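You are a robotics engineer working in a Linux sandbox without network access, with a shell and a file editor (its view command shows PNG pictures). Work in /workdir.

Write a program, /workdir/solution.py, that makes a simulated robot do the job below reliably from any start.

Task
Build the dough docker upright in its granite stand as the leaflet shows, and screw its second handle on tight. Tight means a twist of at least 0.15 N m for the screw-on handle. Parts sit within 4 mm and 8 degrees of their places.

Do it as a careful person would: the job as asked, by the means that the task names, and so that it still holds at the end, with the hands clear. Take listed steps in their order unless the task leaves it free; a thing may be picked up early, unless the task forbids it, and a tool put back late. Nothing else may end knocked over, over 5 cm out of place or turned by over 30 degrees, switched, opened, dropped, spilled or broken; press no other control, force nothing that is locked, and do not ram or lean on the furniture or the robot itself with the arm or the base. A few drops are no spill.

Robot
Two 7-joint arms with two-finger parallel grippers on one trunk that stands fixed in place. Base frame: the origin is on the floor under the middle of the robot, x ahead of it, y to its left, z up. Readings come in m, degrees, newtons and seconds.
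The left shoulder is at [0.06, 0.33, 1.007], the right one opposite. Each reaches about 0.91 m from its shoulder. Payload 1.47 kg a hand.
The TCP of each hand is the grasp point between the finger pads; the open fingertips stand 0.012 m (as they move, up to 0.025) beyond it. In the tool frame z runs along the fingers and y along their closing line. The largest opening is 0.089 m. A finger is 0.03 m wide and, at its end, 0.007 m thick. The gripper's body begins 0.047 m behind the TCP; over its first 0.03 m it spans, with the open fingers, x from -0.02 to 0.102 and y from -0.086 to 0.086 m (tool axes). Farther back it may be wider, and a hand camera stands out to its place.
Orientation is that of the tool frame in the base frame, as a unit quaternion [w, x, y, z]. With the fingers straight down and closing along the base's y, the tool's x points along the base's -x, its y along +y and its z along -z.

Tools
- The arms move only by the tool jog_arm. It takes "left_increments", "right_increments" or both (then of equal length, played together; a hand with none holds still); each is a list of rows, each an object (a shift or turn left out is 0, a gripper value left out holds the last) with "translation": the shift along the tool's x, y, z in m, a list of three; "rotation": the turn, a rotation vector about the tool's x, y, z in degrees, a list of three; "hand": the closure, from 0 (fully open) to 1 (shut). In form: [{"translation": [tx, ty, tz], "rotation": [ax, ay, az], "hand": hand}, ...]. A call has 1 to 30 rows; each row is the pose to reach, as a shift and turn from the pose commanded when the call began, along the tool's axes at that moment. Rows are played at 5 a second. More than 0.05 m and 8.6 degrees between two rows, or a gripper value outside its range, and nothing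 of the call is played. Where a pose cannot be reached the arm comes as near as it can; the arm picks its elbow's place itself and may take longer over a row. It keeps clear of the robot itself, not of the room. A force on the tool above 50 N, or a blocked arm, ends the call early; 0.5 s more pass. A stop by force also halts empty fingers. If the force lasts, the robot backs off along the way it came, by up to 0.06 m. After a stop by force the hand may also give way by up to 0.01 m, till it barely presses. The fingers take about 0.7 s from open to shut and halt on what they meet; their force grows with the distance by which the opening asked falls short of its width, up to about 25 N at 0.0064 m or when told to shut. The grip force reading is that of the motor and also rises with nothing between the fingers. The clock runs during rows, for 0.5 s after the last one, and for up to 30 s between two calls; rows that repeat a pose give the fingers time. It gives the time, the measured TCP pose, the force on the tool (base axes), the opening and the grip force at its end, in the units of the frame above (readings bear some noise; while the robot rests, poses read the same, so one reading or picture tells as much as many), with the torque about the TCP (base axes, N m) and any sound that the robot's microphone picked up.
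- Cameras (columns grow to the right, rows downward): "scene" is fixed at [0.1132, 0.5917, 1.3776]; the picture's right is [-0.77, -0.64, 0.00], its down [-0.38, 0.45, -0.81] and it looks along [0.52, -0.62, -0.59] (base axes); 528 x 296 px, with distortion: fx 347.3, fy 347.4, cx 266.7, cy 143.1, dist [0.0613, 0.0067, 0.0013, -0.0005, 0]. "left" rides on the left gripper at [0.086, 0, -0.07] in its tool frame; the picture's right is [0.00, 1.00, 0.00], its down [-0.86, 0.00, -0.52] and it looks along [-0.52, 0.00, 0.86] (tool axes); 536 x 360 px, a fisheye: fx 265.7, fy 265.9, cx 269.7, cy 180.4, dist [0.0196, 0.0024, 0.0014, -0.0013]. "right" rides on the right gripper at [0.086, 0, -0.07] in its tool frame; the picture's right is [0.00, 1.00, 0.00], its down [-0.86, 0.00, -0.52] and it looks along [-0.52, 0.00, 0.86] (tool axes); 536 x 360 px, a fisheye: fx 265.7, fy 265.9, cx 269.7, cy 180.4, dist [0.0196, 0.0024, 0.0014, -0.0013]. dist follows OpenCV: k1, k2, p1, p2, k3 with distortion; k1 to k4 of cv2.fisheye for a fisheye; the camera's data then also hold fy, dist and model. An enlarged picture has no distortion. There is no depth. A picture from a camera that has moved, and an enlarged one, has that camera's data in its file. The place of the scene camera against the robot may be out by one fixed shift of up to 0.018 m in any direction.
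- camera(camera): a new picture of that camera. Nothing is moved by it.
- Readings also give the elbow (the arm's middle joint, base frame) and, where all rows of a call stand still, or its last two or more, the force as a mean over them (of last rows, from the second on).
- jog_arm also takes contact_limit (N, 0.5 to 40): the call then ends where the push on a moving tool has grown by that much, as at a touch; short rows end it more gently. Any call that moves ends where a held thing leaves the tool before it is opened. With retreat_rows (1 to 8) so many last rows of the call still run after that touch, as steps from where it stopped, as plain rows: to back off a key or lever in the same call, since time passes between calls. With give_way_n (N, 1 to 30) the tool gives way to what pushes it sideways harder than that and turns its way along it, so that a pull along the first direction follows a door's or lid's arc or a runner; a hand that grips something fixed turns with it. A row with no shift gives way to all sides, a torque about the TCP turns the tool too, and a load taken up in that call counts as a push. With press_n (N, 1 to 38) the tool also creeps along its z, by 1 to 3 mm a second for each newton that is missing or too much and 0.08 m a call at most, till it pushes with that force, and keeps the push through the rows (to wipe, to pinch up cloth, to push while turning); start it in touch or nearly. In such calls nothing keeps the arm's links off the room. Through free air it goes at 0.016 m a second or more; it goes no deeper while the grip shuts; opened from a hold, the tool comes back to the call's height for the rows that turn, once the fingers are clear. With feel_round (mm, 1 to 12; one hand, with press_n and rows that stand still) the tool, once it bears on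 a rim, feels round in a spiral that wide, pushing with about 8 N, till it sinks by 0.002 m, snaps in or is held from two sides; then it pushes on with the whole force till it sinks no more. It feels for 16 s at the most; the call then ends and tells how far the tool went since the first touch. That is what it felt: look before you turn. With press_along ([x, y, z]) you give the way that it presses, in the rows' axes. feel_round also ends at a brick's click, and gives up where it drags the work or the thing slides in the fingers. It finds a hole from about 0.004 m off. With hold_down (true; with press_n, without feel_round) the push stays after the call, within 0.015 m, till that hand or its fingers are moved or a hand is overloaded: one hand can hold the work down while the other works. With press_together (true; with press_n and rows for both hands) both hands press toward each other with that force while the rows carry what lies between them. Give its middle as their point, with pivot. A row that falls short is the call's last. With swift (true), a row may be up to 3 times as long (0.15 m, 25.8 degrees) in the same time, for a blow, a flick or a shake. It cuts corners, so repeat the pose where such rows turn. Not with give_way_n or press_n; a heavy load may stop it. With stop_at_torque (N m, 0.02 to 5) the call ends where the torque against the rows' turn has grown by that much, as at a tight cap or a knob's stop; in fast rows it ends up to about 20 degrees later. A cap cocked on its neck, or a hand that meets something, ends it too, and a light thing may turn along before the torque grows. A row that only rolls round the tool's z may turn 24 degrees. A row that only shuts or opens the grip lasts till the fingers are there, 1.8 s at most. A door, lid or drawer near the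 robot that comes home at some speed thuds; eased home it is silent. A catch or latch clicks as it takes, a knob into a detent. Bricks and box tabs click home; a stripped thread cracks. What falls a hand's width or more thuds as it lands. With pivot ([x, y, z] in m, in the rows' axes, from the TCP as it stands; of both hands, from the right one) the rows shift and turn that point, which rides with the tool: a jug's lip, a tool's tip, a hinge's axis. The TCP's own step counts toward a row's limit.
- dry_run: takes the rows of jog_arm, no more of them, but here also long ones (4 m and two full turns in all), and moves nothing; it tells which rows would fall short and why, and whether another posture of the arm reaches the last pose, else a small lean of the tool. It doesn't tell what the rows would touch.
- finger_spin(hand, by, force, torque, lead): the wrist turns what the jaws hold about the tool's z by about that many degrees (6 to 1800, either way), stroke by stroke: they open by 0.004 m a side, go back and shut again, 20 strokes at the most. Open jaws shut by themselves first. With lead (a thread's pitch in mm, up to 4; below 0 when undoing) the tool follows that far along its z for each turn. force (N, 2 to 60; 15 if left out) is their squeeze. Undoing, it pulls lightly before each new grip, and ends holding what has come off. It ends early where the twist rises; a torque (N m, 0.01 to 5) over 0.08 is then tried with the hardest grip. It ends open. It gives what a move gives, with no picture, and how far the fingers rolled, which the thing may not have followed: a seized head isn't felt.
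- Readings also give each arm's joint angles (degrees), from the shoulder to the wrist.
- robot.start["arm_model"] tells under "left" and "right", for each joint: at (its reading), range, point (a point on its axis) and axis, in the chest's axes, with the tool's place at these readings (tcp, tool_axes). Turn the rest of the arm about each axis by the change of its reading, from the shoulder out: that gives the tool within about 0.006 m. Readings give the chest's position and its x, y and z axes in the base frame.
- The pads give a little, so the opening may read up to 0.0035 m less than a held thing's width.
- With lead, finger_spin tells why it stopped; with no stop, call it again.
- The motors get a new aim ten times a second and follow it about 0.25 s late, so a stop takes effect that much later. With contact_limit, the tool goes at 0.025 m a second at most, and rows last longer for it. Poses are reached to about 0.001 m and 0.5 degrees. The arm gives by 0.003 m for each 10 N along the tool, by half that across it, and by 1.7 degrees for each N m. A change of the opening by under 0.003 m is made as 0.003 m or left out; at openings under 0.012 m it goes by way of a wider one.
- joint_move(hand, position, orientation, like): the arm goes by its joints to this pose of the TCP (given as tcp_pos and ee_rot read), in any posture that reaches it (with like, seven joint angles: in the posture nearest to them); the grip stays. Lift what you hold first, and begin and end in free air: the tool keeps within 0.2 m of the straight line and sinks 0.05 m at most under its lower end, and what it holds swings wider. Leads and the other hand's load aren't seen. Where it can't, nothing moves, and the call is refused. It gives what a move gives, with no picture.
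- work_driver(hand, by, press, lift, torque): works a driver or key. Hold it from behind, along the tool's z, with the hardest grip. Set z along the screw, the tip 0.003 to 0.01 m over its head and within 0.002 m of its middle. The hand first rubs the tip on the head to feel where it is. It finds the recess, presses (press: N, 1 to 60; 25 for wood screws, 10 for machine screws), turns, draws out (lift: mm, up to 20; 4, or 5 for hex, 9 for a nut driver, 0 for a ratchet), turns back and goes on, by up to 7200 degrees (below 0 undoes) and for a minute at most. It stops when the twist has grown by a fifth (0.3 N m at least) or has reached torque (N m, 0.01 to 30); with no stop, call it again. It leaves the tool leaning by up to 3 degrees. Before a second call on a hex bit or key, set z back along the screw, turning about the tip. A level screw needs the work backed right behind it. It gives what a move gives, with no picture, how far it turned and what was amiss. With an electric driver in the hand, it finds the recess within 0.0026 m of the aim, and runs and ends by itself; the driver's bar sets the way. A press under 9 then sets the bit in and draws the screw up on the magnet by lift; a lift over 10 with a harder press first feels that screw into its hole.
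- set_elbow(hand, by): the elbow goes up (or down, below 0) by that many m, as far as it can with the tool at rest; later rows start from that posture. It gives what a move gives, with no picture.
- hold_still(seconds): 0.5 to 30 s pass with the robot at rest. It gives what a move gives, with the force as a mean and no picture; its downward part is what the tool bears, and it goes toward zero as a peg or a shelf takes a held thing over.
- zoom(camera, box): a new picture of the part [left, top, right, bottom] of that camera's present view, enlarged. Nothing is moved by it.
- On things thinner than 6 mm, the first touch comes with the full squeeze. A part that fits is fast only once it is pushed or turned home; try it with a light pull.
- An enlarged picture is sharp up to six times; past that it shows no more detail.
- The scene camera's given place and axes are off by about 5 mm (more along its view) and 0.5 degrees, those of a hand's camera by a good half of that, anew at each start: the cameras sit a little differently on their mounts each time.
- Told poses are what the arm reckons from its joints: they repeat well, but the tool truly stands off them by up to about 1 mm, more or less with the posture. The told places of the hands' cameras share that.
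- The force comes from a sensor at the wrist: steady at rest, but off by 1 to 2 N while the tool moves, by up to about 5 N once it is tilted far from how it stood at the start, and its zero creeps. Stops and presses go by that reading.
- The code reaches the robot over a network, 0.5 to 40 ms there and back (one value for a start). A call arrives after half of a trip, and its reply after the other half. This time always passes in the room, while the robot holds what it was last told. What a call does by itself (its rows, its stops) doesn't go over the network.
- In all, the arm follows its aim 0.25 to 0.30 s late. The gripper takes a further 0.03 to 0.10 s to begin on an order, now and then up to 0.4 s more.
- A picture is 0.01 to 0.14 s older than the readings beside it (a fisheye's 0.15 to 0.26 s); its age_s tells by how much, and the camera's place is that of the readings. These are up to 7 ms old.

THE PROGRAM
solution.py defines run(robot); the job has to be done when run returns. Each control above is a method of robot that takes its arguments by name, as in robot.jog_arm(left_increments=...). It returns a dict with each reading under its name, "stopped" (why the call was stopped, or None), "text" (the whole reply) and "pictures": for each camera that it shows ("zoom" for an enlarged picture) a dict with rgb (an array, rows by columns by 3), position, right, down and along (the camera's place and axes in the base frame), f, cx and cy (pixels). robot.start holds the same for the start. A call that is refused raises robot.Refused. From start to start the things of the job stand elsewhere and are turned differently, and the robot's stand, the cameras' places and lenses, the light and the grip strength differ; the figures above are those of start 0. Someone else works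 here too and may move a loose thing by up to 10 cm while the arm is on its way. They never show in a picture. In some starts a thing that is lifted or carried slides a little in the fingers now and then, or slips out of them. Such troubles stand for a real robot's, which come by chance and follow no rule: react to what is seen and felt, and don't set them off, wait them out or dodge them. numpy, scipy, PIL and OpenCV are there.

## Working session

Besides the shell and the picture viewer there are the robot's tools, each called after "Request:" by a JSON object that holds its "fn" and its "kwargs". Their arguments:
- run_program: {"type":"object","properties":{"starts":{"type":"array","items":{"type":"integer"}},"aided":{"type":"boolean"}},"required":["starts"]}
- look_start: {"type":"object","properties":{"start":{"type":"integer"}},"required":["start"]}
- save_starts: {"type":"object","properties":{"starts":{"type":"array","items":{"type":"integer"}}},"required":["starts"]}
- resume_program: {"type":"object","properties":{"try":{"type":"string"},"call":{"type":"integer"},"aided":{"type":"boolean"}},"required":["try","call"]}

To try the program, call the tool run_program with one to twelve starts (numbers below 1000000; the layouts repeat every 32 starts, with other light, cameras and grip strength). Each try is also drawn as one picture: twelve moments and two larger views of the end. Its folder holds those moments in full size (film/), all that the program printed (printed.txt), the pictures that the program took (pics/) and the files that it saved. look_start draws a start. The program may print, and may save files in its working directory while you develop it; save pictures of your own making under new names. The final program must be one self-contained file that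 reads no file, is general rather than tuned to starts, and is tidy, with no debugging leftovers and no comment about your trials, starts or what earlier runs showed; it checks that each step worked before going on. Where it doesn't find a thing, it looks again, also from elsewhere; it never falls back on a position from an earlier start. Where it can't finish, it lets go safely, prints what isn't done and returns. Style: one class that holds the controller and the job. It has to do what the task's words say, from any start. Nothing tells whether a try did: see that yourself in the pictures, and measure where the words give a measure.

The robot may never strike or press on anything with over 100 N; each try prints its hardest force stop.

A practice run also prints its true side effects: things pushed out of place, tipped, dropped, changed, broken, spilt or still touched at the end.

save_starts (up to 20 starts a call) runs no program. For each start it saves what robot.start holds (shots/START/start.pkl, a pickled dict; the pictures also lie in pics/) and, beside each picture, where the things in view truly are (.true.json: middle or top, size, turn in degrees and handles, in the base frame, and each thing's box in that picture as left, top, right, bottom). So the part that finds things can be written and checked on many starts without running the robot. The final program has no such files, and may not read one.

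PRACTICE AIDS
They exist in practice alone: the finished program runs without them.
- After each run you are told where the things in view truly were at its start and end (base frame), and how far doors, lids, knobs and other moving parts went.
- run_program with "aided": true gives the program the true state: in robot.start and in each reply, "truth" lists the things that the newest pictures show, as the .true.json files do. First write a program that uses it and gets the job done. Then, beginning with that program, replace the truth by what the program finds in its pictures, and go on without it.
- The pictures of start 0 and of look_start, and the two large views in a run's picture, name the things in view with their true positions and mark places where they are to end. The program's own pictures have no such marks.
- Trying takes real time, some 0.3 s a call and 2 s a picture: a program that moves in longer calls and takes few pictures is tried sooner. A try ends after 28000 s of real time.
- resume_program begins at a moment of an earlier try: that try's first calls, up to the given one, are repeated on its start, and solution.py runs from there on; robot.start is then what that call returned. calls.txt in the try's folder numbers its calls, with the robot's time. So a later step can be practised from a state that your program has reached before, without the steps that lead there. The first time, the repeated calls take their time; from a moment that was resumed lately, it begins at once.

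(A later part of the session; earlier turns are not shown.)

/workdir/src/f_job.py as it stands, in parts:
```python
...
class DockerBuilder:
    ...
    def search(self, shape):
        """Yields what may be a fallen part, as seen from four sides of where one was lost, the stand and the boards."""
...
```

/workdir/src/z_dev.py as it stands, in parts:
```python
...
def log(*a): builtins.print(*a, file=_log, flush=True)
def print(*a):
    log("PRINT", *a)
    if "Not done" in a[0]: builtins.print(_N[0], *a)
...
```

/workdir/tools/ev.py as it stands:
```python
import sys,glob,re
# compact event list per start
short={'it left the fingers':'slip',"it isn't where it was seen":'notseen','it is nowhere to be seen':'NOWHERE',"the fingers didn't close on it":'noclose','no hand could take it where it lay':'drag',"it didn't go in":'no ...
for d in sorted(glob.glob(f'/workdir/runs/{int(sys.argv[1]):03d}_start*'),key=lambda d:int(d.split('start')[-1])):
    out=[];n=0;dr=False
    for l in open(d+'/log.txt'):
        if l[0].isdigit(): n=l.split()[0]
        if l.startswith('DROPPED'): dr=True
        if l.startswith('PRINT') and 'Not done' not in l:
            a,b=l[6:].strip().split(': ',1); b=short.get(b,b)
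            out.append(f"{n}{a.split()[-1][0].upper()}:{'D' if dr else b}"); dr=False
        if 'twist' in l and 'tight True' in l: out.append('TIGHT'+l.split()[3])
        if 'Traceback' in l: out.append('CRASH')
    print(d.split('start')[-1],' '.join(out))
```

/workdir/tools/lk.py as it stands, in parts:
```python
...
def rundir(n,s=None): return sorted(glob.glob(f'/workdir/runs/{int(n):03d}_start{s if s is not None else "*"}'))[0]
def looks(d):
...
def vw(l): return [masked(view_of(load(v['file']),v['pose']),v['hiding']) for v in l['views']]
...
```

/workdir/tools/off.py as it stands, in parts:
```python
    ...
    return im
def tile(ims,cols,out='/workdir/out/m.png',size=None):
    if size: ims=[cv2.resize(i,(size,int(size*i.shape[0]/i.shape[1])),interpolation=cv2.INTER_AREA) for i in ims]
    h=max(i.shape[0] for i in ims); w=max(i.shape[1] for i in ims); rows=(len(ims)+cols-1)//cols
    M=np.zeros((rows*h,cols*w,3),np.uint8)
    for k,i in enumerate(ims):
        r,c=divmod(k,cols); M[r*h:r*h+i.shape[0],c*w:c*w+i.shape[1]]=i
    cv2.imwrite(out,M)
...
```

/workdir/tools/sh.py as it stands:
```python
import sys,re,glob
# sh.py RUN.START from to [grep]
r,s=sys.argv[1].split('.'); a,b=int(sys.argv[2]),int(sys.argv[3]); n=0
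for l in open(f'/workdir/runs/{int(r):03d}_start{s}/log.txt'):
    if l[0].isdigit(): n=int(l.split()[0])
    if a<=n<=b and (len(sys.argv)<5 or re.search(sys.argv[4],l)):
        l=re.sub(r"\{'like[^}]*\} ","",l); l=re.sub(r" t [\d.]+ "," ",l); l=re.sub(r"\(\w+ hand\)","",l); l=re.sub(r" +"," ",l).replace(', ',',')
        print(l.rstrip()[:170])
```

```bash
cd /workdir; grep -e "> calibrate" -e "best_fit open" runs/024_start110/log.txt | cut -c1-150; python tools/sh.py 24.110 90 101 | cut -c1-190;  python tools/sh.py 24.110 127 134 | cut -c1-190; grep -B1 -A0 "settled red" runs/024_start110/log.txt | grep best_fit | head -8 | cut -c1-150
```

```text
    best_fit open fingers [ 0.0018 -0.002  -0.0012] sup 0.81 tilt 0.2 hd -0.1 
  > calibrate [1.9315 0.9414 1.9218] [-0.0008  0.1261  0.1864] cpu 0.4
    best_fit open fingers [-0.0024  0.0021 -0.0007] sup 0.84 tilt 0.1 hd -0.2 
  > calibrate [-1.6638 -2.4055 -0.6734] [ 0.0191 -0.2047  0.0674] cpu 0.3
90 hold_still l {} [0.4794,0.2478,0.8812] q [14,-3,2,137,-21,45,92] w 0.0888 F [-0.13,0.2,-0.08] Tz 0.0
91 zoom left {'box': [209,120,325,235]}
 best_fit spiked wheel [0.4804 0.2493 0.7533] sup 0.88 tilt 0.3 hd -52.0 ERR [0.4 0.3 1.3] T0 Y68.0
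 settled spiked wheel [0.4802 0.2491 0.7525] sup 0.86 tilt 0.0 hd -52.0 ERR [0.2 0.1 0.5] T0 Y68.0
 > plan_pick spiked wheel w 0.055 right cost 1.41 tilt 15 at [ 0.0005 -0.0001 0.0264] cpu 1.7
92 joint_move l [0.4597,0.3705,1.1206] q [-6,-26,0,121,2,70,-7] w 0.0888 F [-0.3,0.2,0.0] Tz 0.0
93 joint_move r [0.4874,0.2337,0.8329] q [49,51,0,65,15,58,-71] w 0.0888 F [0.1,-0.3,0.1] Tz 0.0
94 hold_still r {} [0.4873,0.2337,0.8328] q [49,51,0,65,15,58,-71] w 0.0888 F [0.09,-0.24,0.13] Tz 0.01
95 zoom right {'box': [204,113,337,246]}
 best_fit spiked wheel [0.4779 0.2486 0.7503] sup 0.88 tilt 0.5 hd -51.9 ERR [-2.1 -0.4 -1.7] T0 Y68.0
 settled spiked wheel [0.4776 0.2493 0.7525] sup 0.75 tilt 0.0 hd -51.8 ERR [-2.4 0.3 0.5] T0 Y68.0
96 jog_arm r {'n': 1,'hand': 0.21} [0.486,0.2347,0.8328] q [49,51,0,65,15,57,-71] w 0.0695 F [0.3,-0.2,0.1] Tz 0.01
97 jog_arm r {'n': 2} [0.4804,0.2412,0.803] q [50,54,1,66,15,54,-71] w 0.0695 F [0.3,-0.2,0.3] Tz 0.02
98 jog_arm r {'contact_limit': 5,'n': 8} [0.4778,0.2483,0.7737] q [50,58,1,64,15,52,-71] w 0.0695 F [0.3,-0.4,0.3] Tz 0.01
99 jog_arm r {'n': 1,'hand': 0.53} [0.4796,0.2497,0.7797] q [50,57,1,64,15,52,-71] w 0.0416 F [0.3,-0.4,0.5] Tz 0.01 STOP stopped in row 1 : the held thing left the tool;
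100 jog_arm r {'n': 1,'hand': 0.21} [0.4796,0.2497,0.7797] q [50,57,2,64,15,52,-71] w 0.0695 F [0.1,-0.2,0.1] Tz 0.01
PRINT spiked wheel: the fingers didn't close on it
101 jog_arm r {'n': 2} [0.4844,0.235,0.8369] q [48,50,2,67,14,56,-71] w 0.0695 F [0.3,-0.3,0.1] Tz 0.01
127 hold_still r {} [0.5152,0.0598,0.8319] q [44,28,0,104,-20,41,71] w 0.0888 F [-0.06,-0.41,0.15] Tz 0.01
128 zoom right {'box': [205,116,338,249]}
 best_fit spiked wheel [0.5285 0.0565 0.7506] sup 0.89 tilt 0.5 hd 2.1 ERR [-1.5 -0.5 -1.4] T0 Y-88.0
 settled spiked wheel [0.5291 0.0564 0.7525] sup 0.78 tilt 0.0 hd 2.1 ERR [-0.9 -0.6 0.5] T0 Y-88.0
129 jog_arm r {'n': 1,'hand': 0.21} [0.5152,0.0598,0.8319] q [44,28,0,104,-20,41,71] w 0.0695 F [0.0,-0.5,0.1] Tz 0.02
130 jog_arm r {'n': 1} [0.5204,0.0581,0.8027] q [43,32,0,104,-21,37,72] w 0.0695 F [0.1,-0.3,-0.2] Tz 0.01
131 jog_arm r {'contact_limit': 5,'n': 8} [0.5291,0.0563,0.7744] q [43,36,-1,103,-21,34,72] w 0.0695 F [0.0,-0.5,0.0] Tz 0.02
132 jog_arm r {'n': 1,'hand': 0.53} [0.5287,0.0562,0.7744] q [43,36,-1,103,-21,34,72] w 0.0544 F [-0.2,-0.5,0.8] Tz 0.03
133 jog_arm r {'n': 2} [0.5235,0.0576,0.8346] q [43,29,0,103,-20,41,70] w 0.0416 F [-0.1,-0.5,0.0] Tz 0.02 STOP stopped in row 2 : the held thing left the tool; the comma
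PRINT spiked wheel: it left the fingers
134 jog_arm r {'n': 3} [0.5075,0.0611,0.8928] q [44,22,1,103,-18,48,69] w 0.0416 F [0.1,-0.3,-0.1] Tz -0.01
    best_fit red spacer [ 0.4773 -0.5414  0.7484] sup 0.76 tilt 29.4 hd -174.4 ERR [-0.7  1.6 -3.6] T33 Y-24.0
    best_fit red spacer [ 0.4779 -0.54    0.75  ] sup 0.75 tilt 30.1 hd 176.2 ERR [-0.1  3.  -2. ] T33 Y-24.0
    best_fit red spacer [ 0.6413 -0.4498  0.7507] sup 0.73 tilt 3.5 hd 88.4 ERR [-1.7  2.2 -1.3] T0 Y-128.0
    best_fit red spacer [ 0.6416 -0.4508  0.7512] sup 0.68 tilt 3.0 hd 87.5 ERR [-1.4  1.2 -0.8] T0 Y-128.0
    best_fit red spacer [ 0.5422 -0.3241  0.7485] sup 0.81 tilt 22.7 hd 90.1 ERR [-2.8  0.9 -0.5] T20 Y40.0
    best_fit red spacer [ 0.5432 -0.3247  0.7482] sup 0.75 tilt 20.7 hd 93.8 ERR [-1.8  0.3 -0.8] T20 Y40.0
    best_fit red spacer [ 0.5376 -0.402   0.7517] sup 0.69 tilt 4.9 hd 2.2 ERR [-1.4  1.  -0.3] T0 Y-154.0
    best_fit red spacer [ 0.5379 -0.4019  0.7515] sup 0.69 tilt 2.7 hd 2.4 ERR [-1.1  1.1 -0.5] T0 Y-154.0
```

```bash
cd /workdir; for r in 020 022 023 024; do python tools/ev.py $r; done | grep -o "[A-Z]:slip" | sort | uniq -c; for d in runs/02[0234]_start*; do grep -B3 "left the fingers" $d/log.txt | grep -e STOP -e "left the fingers" | grep -B1 "PRINT spiked" | grep -v -e PRINT -e '^--' | sed -E "s/^([0-9]+) (\w+) (.) (\{.*\}) t [0-9.]+ (\[.*\]) q .*/${d:5} \1 \2 \3 \5/" ; done | cut -c1-90; cat tools/t22.py
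```

```text
      6 A:slip
      2 C:slip
      3 H:slip
      5 S:slip
     26 W:slip
020_start14 74 jog_arm l [0.6434, -0.1776, 0.9981]
020_start14 122 joint_move r [0.5779, -0.056, 0.9203]
020_start14 155 jog_arm r [0.6286, 0.0381, 0.8341]
020_start2 328 joint_move l [0.6188, 0.1884, 0.9085]
020_start3 332 joint_move r [0.6443, -0.0572, 0.964]
020_start7 360 joint_move l [0.5018, 0.2272, 0.943]
020_start7 396 joint_move l [0.4885, 0.0882, 0.9964]
022_start44 342 jog_arm r [0.5511, -0.0661, 0.9646]
022_start78 202 joint_move l [0.6085, -0.1481, 0.9959]
023_start99 66 joint_move l [0.726, 0.1917, 0.835]
023_start99 359 jog_arm r [0.7049, -0.1147, 0.993]
024_start102 180 joint_move l [0.6462, 0.2905, 0.8603]
024_start102 336 joint_move l [0.5615, 0.0983, 0.9842]
024_start106 243 joint_move l [0.5909, 0.0282, 0.9725]
024_start109 67 joint_move l [0.5954, 0.0881, 0.9214]
024_start109 280 joint_move l [0.6112, 0.0014, 0.9944]
024_start110 65 joint_move l [0.6479, -0.028, 0.9362]
024_start110 133 jog_arm r [0.5235, 0.0576, 0.8346]
024_start110 166 jog_arm r [0.5217, 0.0607, 0.8347]
024_start110 200 joint_move r [0.6145, -0.1042, 0.9668]
024_start110 561 jog_arm r [0.6428, -0.1786, 0.9463]
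024_start110 1266 joint_move r [0.6692, -0.0004, 0.9271]
024_start110 1502 joint_move l [0.6621, -0.1005, 0.9679]
024_start70 244 joint_move l [0.5549, 0.2568, 0.8691]
024_start99 348 jog_arm l [0.7037, -0.1125, 0.9985]
024_start99 484 joint_move r [0.6714, -0.0426, 0.9698]
from lk import *
ims=[]
for a in sys.argv[1:]:
    r,n=a.split(':'); L=looks(rundir(*r.split('.'))); ls=[l for l in L if l['n']==int(n)]
    if any(l['kind']=='settled' for l in ls): ls=[l for l in ls if l['kind']=='settled']
    im=draw(vw(ls[0])[0],[t for l in ls for t in things(l)],gamma=0.9); cv2.putText(im,a+' '+' '.join('%.2f'%t.support for l in ls for t in things(l)[:2]),(5,25),0,0.8,(0,255,255),2); ims.append(im)
tile(ims,min(len(ims),4),size=None if len(ims)<4 else 400)
```

```bash
cd /workdir/tools; cat > t39.py <<'EOF'
from lk import *
ims=[]
for a in sys.argv[1:]:
    r,n=a.split(':'); L=looks(rundir(*r.split('.'))); ls=[l for l in L if l['n']==int(n)]
    v=vw(ls[0])[0]; im=np.clip(v.rgb,0,255).astype(np.uint8); im=cv2.resize(im,(760,760),interpolation=cv2.INTER_CUBIC)
    cv2.putText(im,a,(5,25),0,0.8,(0,255,255),2); ims.append(im)
cv2.imwrite('/workdir/out/m.png',np.hstack(ims)[...,::-1])
EOF
python t39.py 21.34:997 24.110:95; ls -la ../out/m.png
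```

```text
-rw-r--r-- 1 agent agent 1142584 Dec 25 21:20 ../out/m.png
```

View /workdir/out/m.png

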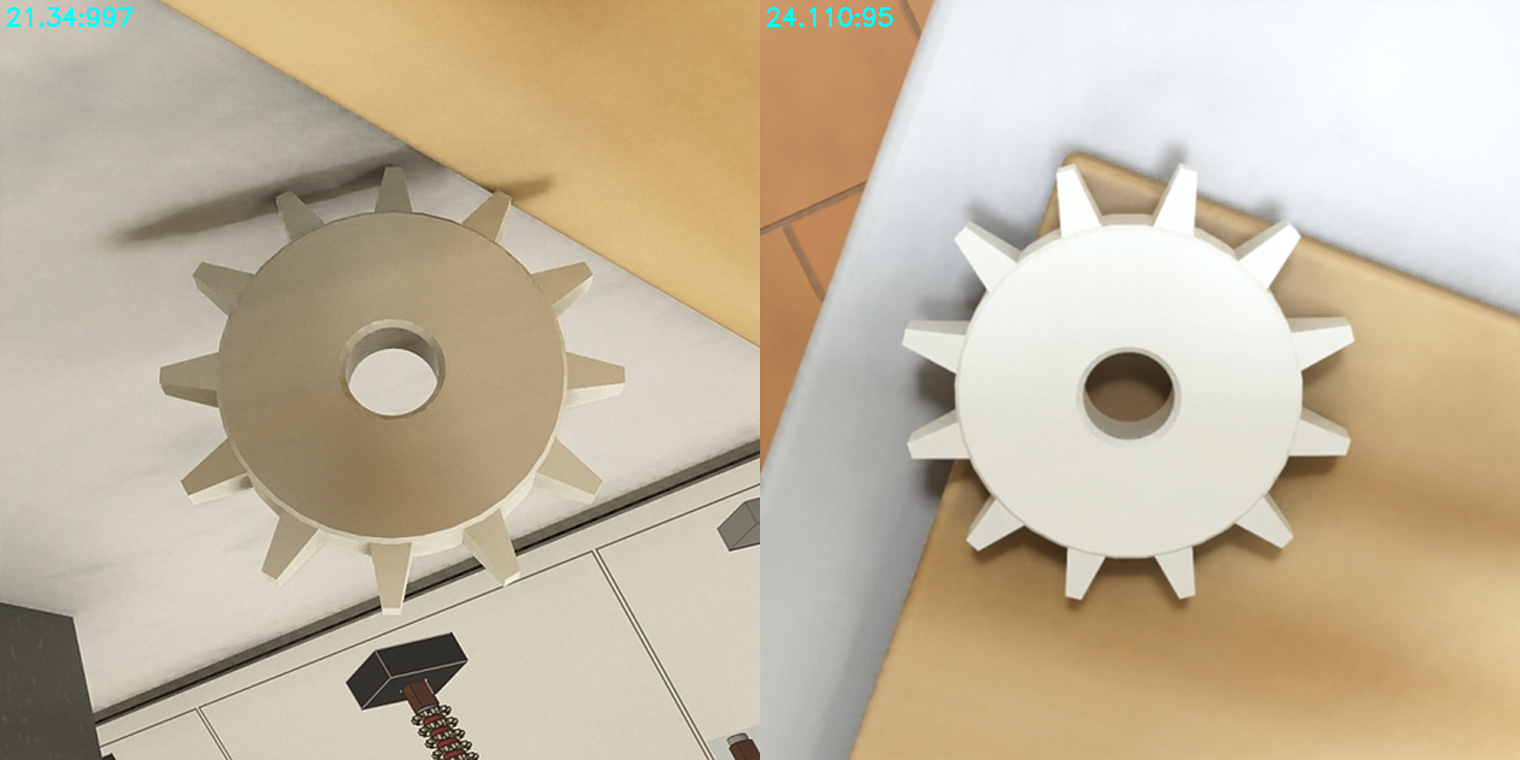

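```bash
cd /workdir; grep -B1 "in_fingers spiked" runs/024_start101/log.txt | grep zoom | cut -d' ' -f1 | tr '\n' ' '; grep "plan_pick spiked" runs/024_start101/log.txt | cut -c1-100; cd tools; n=($(grep -B1 "in_fingers spiked" ../runs/024_start101/log.txt | grep zoom | cut -d' ' -f1)); python t39.py 24.101:${n[0]} 24.101:${n[2]}
```

```text
69 113 158 202 246 290 334   > plan_pick spiked wheel w 0.055 left cost 1.03 tilt 15 at [-0.0003 -0.0003  0.0264] cpu 1.5
  > plan_pick spiked wheel w 0.055 left cost 1.03 tilt 15 at [-0.0003 -0.0003  0.0264] cpu 1.1
  > plan_pick spiked wheel w 0.055 left cost 0.96 tilt 15 at [0.0005 0.0001 0.0264] cpu 1.3
  > plan_pick spiked wheel w 0.055 left cost 1.19 tilt 15 at [-0.0001 -0.0005  0.0264] cpu 1.3
  > plan_pick spiked wheel w 0.055 left cost 0.99 tilt 15 at [0.0001 0.0005 0.0264] cpu 1.3
  > plan_pick spiked wheel w 0.055 left cost 1.02 tilt 15 at [-0.0003 -0.0003  0.0264] cpu 1.0
  > plan_pick spiked wheel w 0.055 left cost 1.11 tilt 15 at [-0.0001  0.0005  0.0264] cpu 1.3
```

View /workdir/out/m.png

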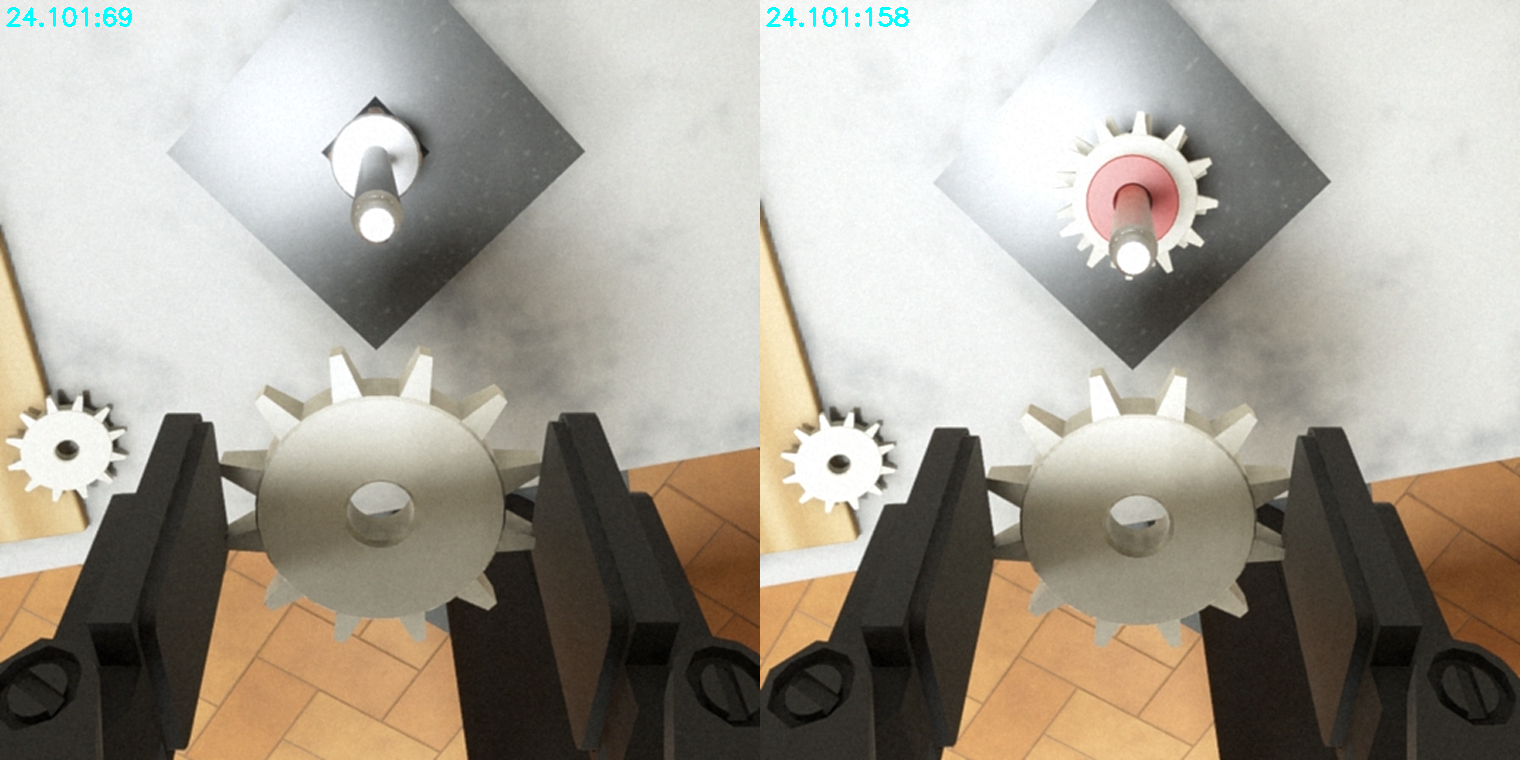

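```bash
cd /workdir/tools; cat > t40.py <<'EOF'
import glob,re,collections
C=collections.defaultdict(collections.Counter); per=collections.defaultdict(list)
for d in sorted(glob.glob('/workdir/runs/02[0234]_start*')):
    if d.endswith('024_start110'): continue
    cur=None
    for l in open(d+'/log.txt'):
        m=re.search(r"plan_pick (.*?) w \S+ (\w+) cost \S+ tilt (\d+) at \[(.*?)\]",l)
        if m: cur=(m[1][:6],int(m[3]),m[4].split()[-1][:6]) if m[1][0] in 'srd' or 1 else None; done=False
        if cur and not done:
            o='slip' if 'left the fingers' in l and 'PRINT' in l else 'noclose' if "didn't close" in l else 'ok' if '========' in l else None
            if o:
                key=cur if cur[0]=='spiked' else (cur[0],); C[key][o]+=1; done=True
                if o=='slip': per[d[-12:]].append(cur[0][:2]+str(cur[1]))
for k in sorted(C,key=str): print(k,dict(C[k]))
print(dict(per))
EOF
python t40.py
```

```text
('axle',) {'ok': 47, 'slip': 6}
('red sp',) {'ok': 276, 'noclose': 3, 'slip': 4}
('screw-',) {'ok': 42, 'noclose': 3, 'slip': 3}
('spiked', 1, '0.0235') {'ok': 1}
('spiked', 10, '0.0255') {'ok': 3}
('spiked', 15, '0.0264') {'ok': 269, 'noclose': 10, 'slip': 14}
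('spiked', 15, '0.0279') {'ok': 8}
('spiked', 20, '0.0271') {'ok': 13, 'noclose': 3}
('spiked', 25, '0.0275') {'slip': 5, 'ok': 21, 'noclose': 2}
('spiked', 30, '0.0278') {'ok': 2}
('spiked', 35, '0.0294') {'noclose': 1}
('spiked', 50, '0.027') {'ok': 1}
('steel ',) {'ok': 42, 'slip': 2}
{'/020_start13': ['st15', 'sc10'], '/020_start14': ['sp25', 'sp15', 'sp15'], 's/020_start2': ['re15', 'sp15', 'st15'], 's/020_start3': ['sp15'], 's/020_start7': ['sp15', 'sp15'], '/022_start40': ['ax25', 're15'], '/022_start44': ['sp15'], '/022_start65': ['ax25'], '/022_start78': ['sp25', 're15'], '/023_start70': ['ax75'], '/023_start71': ['sc30'], '/023_start78': ['re15'], '/023_start99': ['sp25', 'sp15'], '024_start102': ['ax25', 'sp15', 'sp15'], '024_start105': ['ax25'], '024_start106': ['sp15'], '024_start109': ['sp15', 'sp15'], '/024_start47': ['sc70'], '/024_start70': ['sp15'], '/024_start99': ['ax35', 'sp25', 'sp25']}
```

```bash
cd /workdir; wc -l src/*.py; cat src/d_arm.py
```

```text
  151 src/a_geometry.py
  170 src/b_shapes.py
  315 src/c_vision.py
   86 src/d_arm.py
  213 src/e_plans.py
  594 src/f_job.py
   72 src/z_dev.py
 1601 total
# ------------------------------------------------------------------------------------------------ hand and arm
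FULL_OPENING = 0.0888
HALF_PAD = 0.015
PARKED = np.array([0.46, 0.37, 1.12])
CAMERA = frame((0.086, 0, -0.07)) @ pitch(-31.15) @ spin(90)
PALM = np.array([(x, y, -55, 8) for x in (-17, 0, 17) for y in (-24, 0, 24)]
                + [(0, -25, -74, 27), (0, 25, -74, 27), (0, -15, -112, 37), (0, 15, -112, 37), (0, 0, -155, 45),
                   (0, 0, -200, 48), (-44, 0, -95, 19), (-44, 0, -113, 19), (90, 0, -86, 24), (69, 0, -105, 14),
                   (50, 0, -120, 14)]) * MM


def finger_reach(opening):
    """How far the fingertips stand beyond the TCP."""
    return np.sqrt(0.055 ** 2 - (opening / 2 - 0.008935) ** 2) - 0.03004


def hand_balls(opening):
    """The hand as rows of middle and radius, in the tool frame."""
    pad, tip = opening / 2 / MM, finger_reach(opening) / MM
    finger = [(x, pad + 4, tip - back, 4) for x in (-11, -3.7, 3.7, 11) for back in (4, 12, 21, 30)]
    finger += [(x, pad + y, tip, 0) for x in (-15, 15) for y in (0, 7)]
    finger += [(0, pad + 10, tip - 44, 16), (0, 37 + 0.7 * pad, -48, 19), (0, 42, -68, 22)]
    return np.vstack([np.array(finger) * [MM, side * MM, MM, MM] for side in (-1, 1)] + [PALM])


def arm_of(model, chest):
    """An arm's joints and, as its neighbours, the other arm's column and parked hand."""
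    tool = frame(model["tcp"])
    tool[:3, :3] = np.array(model["tool_axes"]).T
    points = apply(chest, np.array(model["point"]))
    across = [1, -np.sign(points[0, 1]), 1]
    neighbours = [Record(shape=PILLAR, pose=frame(np.abs(place) * across))
                  for place in ((*points[0, :2], TABLE_TOP), PARKED - [0.02, 0, 0])]
    return Record(at=np.array(model["at"]), limits=np.array(model["range"]).T, tool=chest @ tool, points=points,
                  axes=unit(np.array(model["axis"]) @ chest[:3, :3].T), neighbours=neighbours)


def forward(arm, joints):
    """For rows of joint angles: the tool's pose, a point on each joint's axis, and that axis."""
    link, points, axes = np.tile(np.eye(4), (len(joints), 1, 1)), [], []
    for point, axis, turn in zip(arm.points, arm.axes, np.radians(joints - arm.at).T[..., None, None]):
        points.append(link[:, :3, :3] @ point + link[:, :3, 3])
        axes.append(link[:, :3, :3] @ axis)
        twist = np.zeros((4, 4))
        twist[:3] = np.c_[np.cross(np.eye(3), axis), np.cross(point, axis)]
        link = link @ (np.eye(4) + np.sin(turn) * twist + (1 - np.cos(turn)) * (twist @ twist))
    return link @ arm.tool, np.stack(points, 1), np.stack(axes, 1)


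def inverse(arm, poses, seeds=None):
    """Joint angles with the elbow upright for each of the poses, and whether they reach it."""
    joints = np.tile([0.0, 17, 0, 80, 0, 60, 0], (len(poses), 1)) if seeds is None else seeds.copy()
    if seeds is None:
        joints[:, 0] = heading((poses[:, :3, 3] - 0.2 * poses[:, :3, 2] - arm.points[0]).T) * np.sign(arm.axes[0, 2])
    busy = np.arange(len(poses))
    for _ in range(24):
        if not len(busy):
            break
        tool, points, axes = forward(arm, joints[busy])
        turn = np.radians(turn_of(poses[busy, :3, :3] @ tool[:, :3, :3].transpose(0, 2, 1)))
        miss = np.c_[poses[busy, :3, 3] - tool[:, :3, 3], 0.3 * turn, -0.2 * np.radians(joints[busy, 2])]
        rates = np.dstack([np.cross(axes, tool[:, None, :3, 3] - points), 0.3 * axes, np.zeros((len(busy), 7))])
        rates[:, 2, 6] = 0.2
        step = np.linalg.solve(rates @ rates.transpose(0, 2, 1) + 1e-4 * np.eye(7), rates @ miss[..., None])[..., 0]
        step /= np.maximum(1, np.abs(step).max(1, keepdims=True) / 0.5)
        joints[busy] = np.clip(joints[busy] + np.degrees(step), *arm.limits)
        joints[:, 3] = np.maximum(joints[:, 3], 30)
        busy = busy[length(miss) > MM]
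    return joints, ~np.isin(np.arange(len(poses)), busy)


def strain(joints):
    """Zero for an easy posture; one where the arm is stretched, folded, or its wrist straight or wound up."""
    elbow, roll, bend, twist = np.abs(joints[:, 3:]).T
    excess = [(60 - elbow) / 22, (elbow - 140) / 22, (roll - 100) / 50, (38 - bend) / 18, (bend - 85) / 40,
              (twist - 100) / 55]
    return np.max(np.maximum(excess, 0), axis=0)


def arm_balls(points):
    """The arm as balls, from the points on its joints' axes."""
    shoulder, elbow, wrist = points[:, 1], points[:, 3], points[:, 5]
    middles = [(shoulder + elbow) / 2, elbow, 0.65 * elbow + 0.35 * wrist, 0.3 * elbow + 0.7 * wrist, wrist]
    return np.dstack([np.stack(middles, 1), np.tile([0.08, 0.10, 0.075, 0.065, 0.07], (len(points), 1))])
```

```bash
cd /workdir; cat src/e_plans.py
```

```text
# ------------------------------------------------------------------------------------------------ planning
APPROACH = 0.06
LIFT = 0.06
HOVER = 0.012
DRAG = 0.045
STROKE = 90
ROOM = 0.03
SAG = 0.03


def gripping(width, opening, grips):
    """A kind of grip. Each has the tool's pose in the part's frame before and after the jaws have squared the
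    part up, a cost, and a family within which the part can be put in the same places."""
    poses, holds, costs, families = zip(*grips)
    return Record(width=width, opening=opening, poses=np.array(poses), holds=np.array(holds), costs=np.array(costs),
                  families=families)


def ring_grips(width, spiked=False):
    """Grips across a ring, with the pads' lower corner just over its underside."""
    grips = []
    for tilt, low in grid((15, 10, 20, 1, 25, -10, 30, 35, 40, 50, -25, -40), (0.0015, 0.003)):
        side, inset = np.sign(tilt), np.clip(0.0025 / np.tan(np.radians(abs(tilt))), 0.003, HALF_PAD)
        turns = range(15 * int(abs(tilt) <= 15), 360, 30) if spiked else range(0, 360, 15)
        pose = downward((-side * inset, 0, low), 0, tilt) @ frame((side * HALF_PAD, 0, -finger_reach(width)))
        cost = abs(tilt - 14) / 15 + 500 * low
        grips += [(spin(turn) @ pose, spin(turn) @ pose, cost, (tilt, low)) for turn in turns]
    return gripping(width, width + 0.015, grips)


def rod_grips(width, opening, heights, tilts, turns, skews=(0,), across=np.eye(4)):
    """Grips on a rod, at heights along it (each with a cost) and with the fingertips more or less past its axis.

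    A skew is a turn about the upright of a lying rod; across turns the jaws to close another way."""
    grips = []
    for height, tilt, depth, turn, skew in grid(list(heights), tilts, (0.016, 0.010, 0.005, 0.001), turns, skews):
        hold = across @ downward((0, 0, 0), turn, tilt) @ rise(depth - finger_reach(width))
        cost = heights[height] + abs(tilt - 20) / 100 + 80 * (0.016 - depth) + abs(skew) / 30
        grips.append((frame((0, 0, height), (skew, 0, 0)) @ hold, rise(height) @ hold, cost,
                      (height, tilt, depth, turn % 90)))
    return gripping(width, opening, grips)


GRIPS = {
    WHEEL.name: [ring_grips(0.055, spiked=True)],
    SPACER.name: [ring_grips(0.030)],
    COLLAR.name: [ring_grips(0.032)],
    AXLE.name: [rod_grips(0.010, 0.036, {0.185: 0}, (25, 35), range(0, 360, 15)),
                rod_grips(0.010, 0.036, {0.14: 0, 0.105: 0}, range(65, 100, 10), range(0, 360, 15)),
                rod_grips(0.010, 0.036, {0.185: 0, 0.14: 0, 0.105: 0}, range(25, 100, 10), range(0, 360, 15))],
    HANDLE.name: [rod_grips(0.026, 0.046, {0.057: 0, 0.045: 0.1, 0.033: 0.4}, range(-120, 121, 10), range(0, 360, 90)),
                  rod_grips(0.026, 0.056, {0.052: 0, 0.033: 0}, range(-150, 151, 10), (0, 180), (-20, 0, 20)),
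                  rod_grips(0.070, 0.086, {0.035: 0}, range(-180, 180, 10), (0, 180), (-14, -7, 0, 7, 14),
                            frame(turn=(90, 0, 0)))]}


def level_ahead(tools):
    """The level direction from the wrist to the camera's side."""
    return unit(np.cross(UP, tools[..., :3, 1]))


def backed(tools, distance=APPROACH):
    return tools @ rise(-distance)


def lifted(tools):
    return shifted(tools, LIFT * unit(UP - 0.5 * tools[..., :3, 2]))


def standing(things):
    return [thing for thing in things if thing.shape is not TABLE and thing.shape is not BOARD]


def efforts(arm, stages):
    """The cost of each of many moves, infinite where the arm can't make it, with the joint angles at its stages.

    A stage has the tool's poses, the balls that ride on it, and the things to keep clear of."""
    costs, joints = np.zeros(len(stages[0][0])), np.zeros((len(stages), len(stages[0][0]), 7))
    for tools, balls, things in stages:
        going = np.isfinite(costs)
        costs[going] += np.where(clearance(things, carried(tools[going], balls)) < 0, np.inf, 0)
    for number, (tools, balls, things) in enumerate(stages):
        going = np.isfinite(costs)
        joints[number, going], reached = inverse(arm, tools[going], joints[number - 1, going] if number else None)
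        hard = strain(joints[number, going])
        gap = np.minimum(clearance(things + arm.neighbours, arm_balls(forward(arm, joints[number, going])[1])) / 5,
                         clearance(standing(things) + arm.neighbours, carried(tools[going], balls)))
        cramped = np.maximum(1 - gap / 0.008, 0)
        costs[going] += np.where(reached & (hard < 1) & (gap >= 0), (2 * hard ** 2 + cramped) / len(stages), np.inf)
    return costs + np.abs(joints[0, :, 6]) / 600, joints


def picking(part, grips, things):
    """The stages of taking a part with each of the grips."""
    tools = part.pose @ grips.poses
    wide, shut, with_part = hand_balls(grips.opening), hand_balls(grips.width), [*things, part]
    return [(backed(tools), hand_balls(FULL_OPENING), with_part), (backed(tools, APPROACH / 3), wide, with_part),
            (tools, wide, with_part), (tools, shut, things), (lifted(tools), shut, things)]


def plan_placing(arm, held, goal, things):
    """The best of a goal's poses for a held part, whose pose is given in the tool frame."""
    shape, grips, grip = held.shape, held.grips, np.linalg.inv(held.pose)
    down = goal.poses @ grip
    tilt = angle(grip[:3, 2], -UP)
    unseen = angle((grip @ CAMERA)[:3, 3], UP) > shape.blindness - 12
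    if goal.final and (unseen or shape is HANDLE and tilt > 42):
        return Record(cost=np.inf)
    wide, shut = hand_balls(grips.opening), hand_balls(grips.width)
    laden = np.vstack([shut, carried(held.pose, shape.balls)])
    descents = goal.over - goal.poses[:, 2, 3]
    above = shifted(down, UP * descents[:, None])
    behind = 0.045 + 0.0025 * max(tilt - 30, 0) * (shape is AXLE)
    lookouts = shifted(above, -behind * level_ahead(above)) if goal.final else above
    stages = [(lookouts, laden, things), (above, laden, things), ((above + down) / 2, shut, things),
              (down, shut, things), (down, wide, things), (backed(down), wide, things)]
    if goal.final and shape is HANDLE:
        stages += [(goal.poses @ spin(-turn) @ grip, wide, things) for turn in (STROKE / 2, STROKE)]
    costs, joints = efforts(arm, stages)
    i = np.argmin(costs + goal.costs)
    return Record(cost=costs[i] + goal.costs[i], final=goal.final, place=goal.poses[i], lookout=lookouts[i],
                  joints=joints[0, i], descent=descents[i])


def plan_drag(arm, part, things):
    """How shut fingertips on a part best drag it toward the middle of a board and away from other things.

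    A ring on its edge is toppled rather than rolled."""
    balls, shut = carried(part.pose, part.shape.balls), hand_balls(0)
    top = np.r_[middle_of(part)[:2], np.max(balls[:, 2] + balls[:, 3])]
    ways = grid(range(0, 360, 15), (-50, -30, 10, 20, 30, 40, 50, 60), range(0, 360, 30))
    starts = np.array([downward(top, yaw, tilt) @ frame((HALF_PAD * np.sign(tilt), 0, -finger_reach(0)))
                       for yaw, tilt, _ in ways])
    shifts = np.array([DRAG * spin(way)[:3, 0] for way in ways[:, 2]])
    ends = shifted(starts, shifts)
    costs, joints = efforts(arm, [(tools, shut, things) for tools in (backed(starts), starts, ends, lifted(ends))])
    for share in (0.3, 1):
        dragged = balls + np.c_[share * shifts + 0.005 * UP, np.zeros(len(shifts))][:, None]
        costs[clearance(things, dragged) < 0] = np.inf
    boards = np.array([thing.pose[:3, 3] for thing in things if thing.shape is BOARD])
    costs += 30 * length((top + shifts)[:, None] - boards).min(1)
    costs += 60 * np.maximum(0.06 - clearance(standing(things), dragged), 0)
    costs += 5 * (shifts @ np.cross(part.pose[:3, 2], UP) / DRAG) ** 2 * (part.shape in STACK)
    costs[(top + shifts)[:, 0] < min(boards[0, 0] - 0.14, top[0] - MM)] = np.inf
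    i = costs.argmin()
    return Record(cost=costs[i], start=starts[i], end=ends[i], joints=joints[0, i],
                  depth=top[2] - middle_of(part)[2])


def plan_look(arm, part, things):
    """Tool poses whose camera shows a part from near by, with their costs and joint angles."""
    points = apply(part.pose, part.shape.balls[:, :3])
    middle, away = points.mean(0), 0.085 + 0.5 * length(np.ptp(points, axis=0))
    stands = grid(range(0, 360, 30), (-15, 0, 15, 50, 65, 80), (away, away + 0.05, away + 0.1))
    tools = np.array([downward(middle, yaw, tilt) @ frame((0.25 * far, 0, -far)) for yaw, tilt, far in stands])
    costs, joints = efforts(arm, [(tools, hand_balls(FULL_OPENING), [*things, part])])
    sights = (tools @ CAMERA)[:, :3, 3] - middle
    askew = np.abs(angle(sights, part.pose[:3, 2]) - part.shape.aspect)
    rays = np.c_[sights, np.zeros(len(sights))][:, None] * np.linspace(0.15, 1, 25)[:, None] + np.r_[middle, 0]
    costs += np.maximum(askew - 25, 0) / 20 + 3 * (clearance(standing(things), rays) < 0)
    costs += 10 * stands[:, 2] + np.abs(stands[:, 1] - 15) / 100 + 4 * length(middle - arm.points[0])
    return tools, costs, joints[0]


def stances(shape):
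    """The ways to put a part down over a spot, the handiest first."""
    return [np.eye(4), rise(0.014) @ pitch(90) @ frame(-shape.middle)] if shape is HANDLE else [np.eye(4)]


def free_spots(things, stand, count=14):
    """Level spots with room round them, and a cost for each that is low where both arms reach well."""
    boards = [thing for thing in things if thing.shape is BOARD]
    (x, right), (_, left) = boards[0].pose[:2, 3], boards[1].pose[:2, 3]
    spots = grid(x + np.arange(-0.12, 0.13, 0.04), np.arange(right - 0.08, left + 0.09, 0.04), [BOARD_TOP - 0.004])
    rims = beyond_boards(things, spots)
    spots[:, 2] = np.where(rims < 0, BOARD_TOP, TABLE_TOP)
    room = clearance(standing(things), np.c_[spots, np.zeros(len(spots))][:, None])
    costs = 4 * length(spots[:, :2] - (0.56, stand.pose[1, 3] / 2)) + 20 * np.maximum(0.09 - room, 0)
    costs[(np.abs(rims) < 0.036) | (room < 0.04)] = np.inf
    best = np.argsort(costs)[:count]
    return spots[best], costs[best]


def route(arm, start, end, balls, things, barred):
    """The postures by which an arm gets from one posture to another with the most room, or None.

    Barred legs, each a pair of postures, are left out."""
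    shoulder = arm.points[0]
    inward = -np.sign(shoulder[1]) * np.array([-15, 5, 25, 45])
    hubs = np.array([frame(shoulder, (0, 0, yaw)) @ downward((far, 0, high), 0, tilt) for yaw in inward
                     for far, high, tilt in ((0.46, -0.1, 15), (0.46, 0.08, 15), (0.6, 0.06, 15), (0.66, 0.06, 85))])
    ends = np.array([start, end] * 2)
    exits = shifted(forward(arm, ends)[0], np.repeat([(0, 0, 0.08), (-0.05, 0, 0.16)], 2, axis=0))
    stops = np.vstack([start, end, inverse(arm, hubs)[0], inverse(arm, exits, ends)[0]])
    first, second = np.triu_indices(len(stops), 1)
    shares = np.linspace(0, 1, 30)[:, None]
    tools, points, _ = forward(arm, (stops[first, None] * (1 - shares) + stops[second, None] * shares).reshape(-1, 7))
    gaps = clearance(things + arm.neighbours, np.hstack([carried(tools, balls), arm_balls(points)]))
    gaps, heights = gaps.reshape(len(first), -1), tools[:, 2, 3].reshape(len(first), -1)
    costs = np.zeros((len(stops), len(stops)))
    costs[first, second] = 40 + length(stops[first] - stops[second]) + 600 * np.maximum(1 - gaps / ROOM, 0).mean(1)
    costs[first, second] *= gaps.min(1) > min(gaps[0, 0], gaps[0, -1], 0.004) - 0.002
    costs[first, second] *= heights.min(1) > heights[:, [0, -1]].min(1) - SAG
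    for leg in barred:
        near = [length(stops - posture) < 15 for posture in leg]
        costs[np.ix_(*near)] = costs[np.ix_(*near[::-1])] = 0
    before = dijkstra(costs, directed=False, indices=1, return_predecessors=True)[1]
    way = [before[0]]
    while way[-1] > 1:
        way.append(before[way[-1]])
    return stops[way] if way[-1] == 1 else None
```

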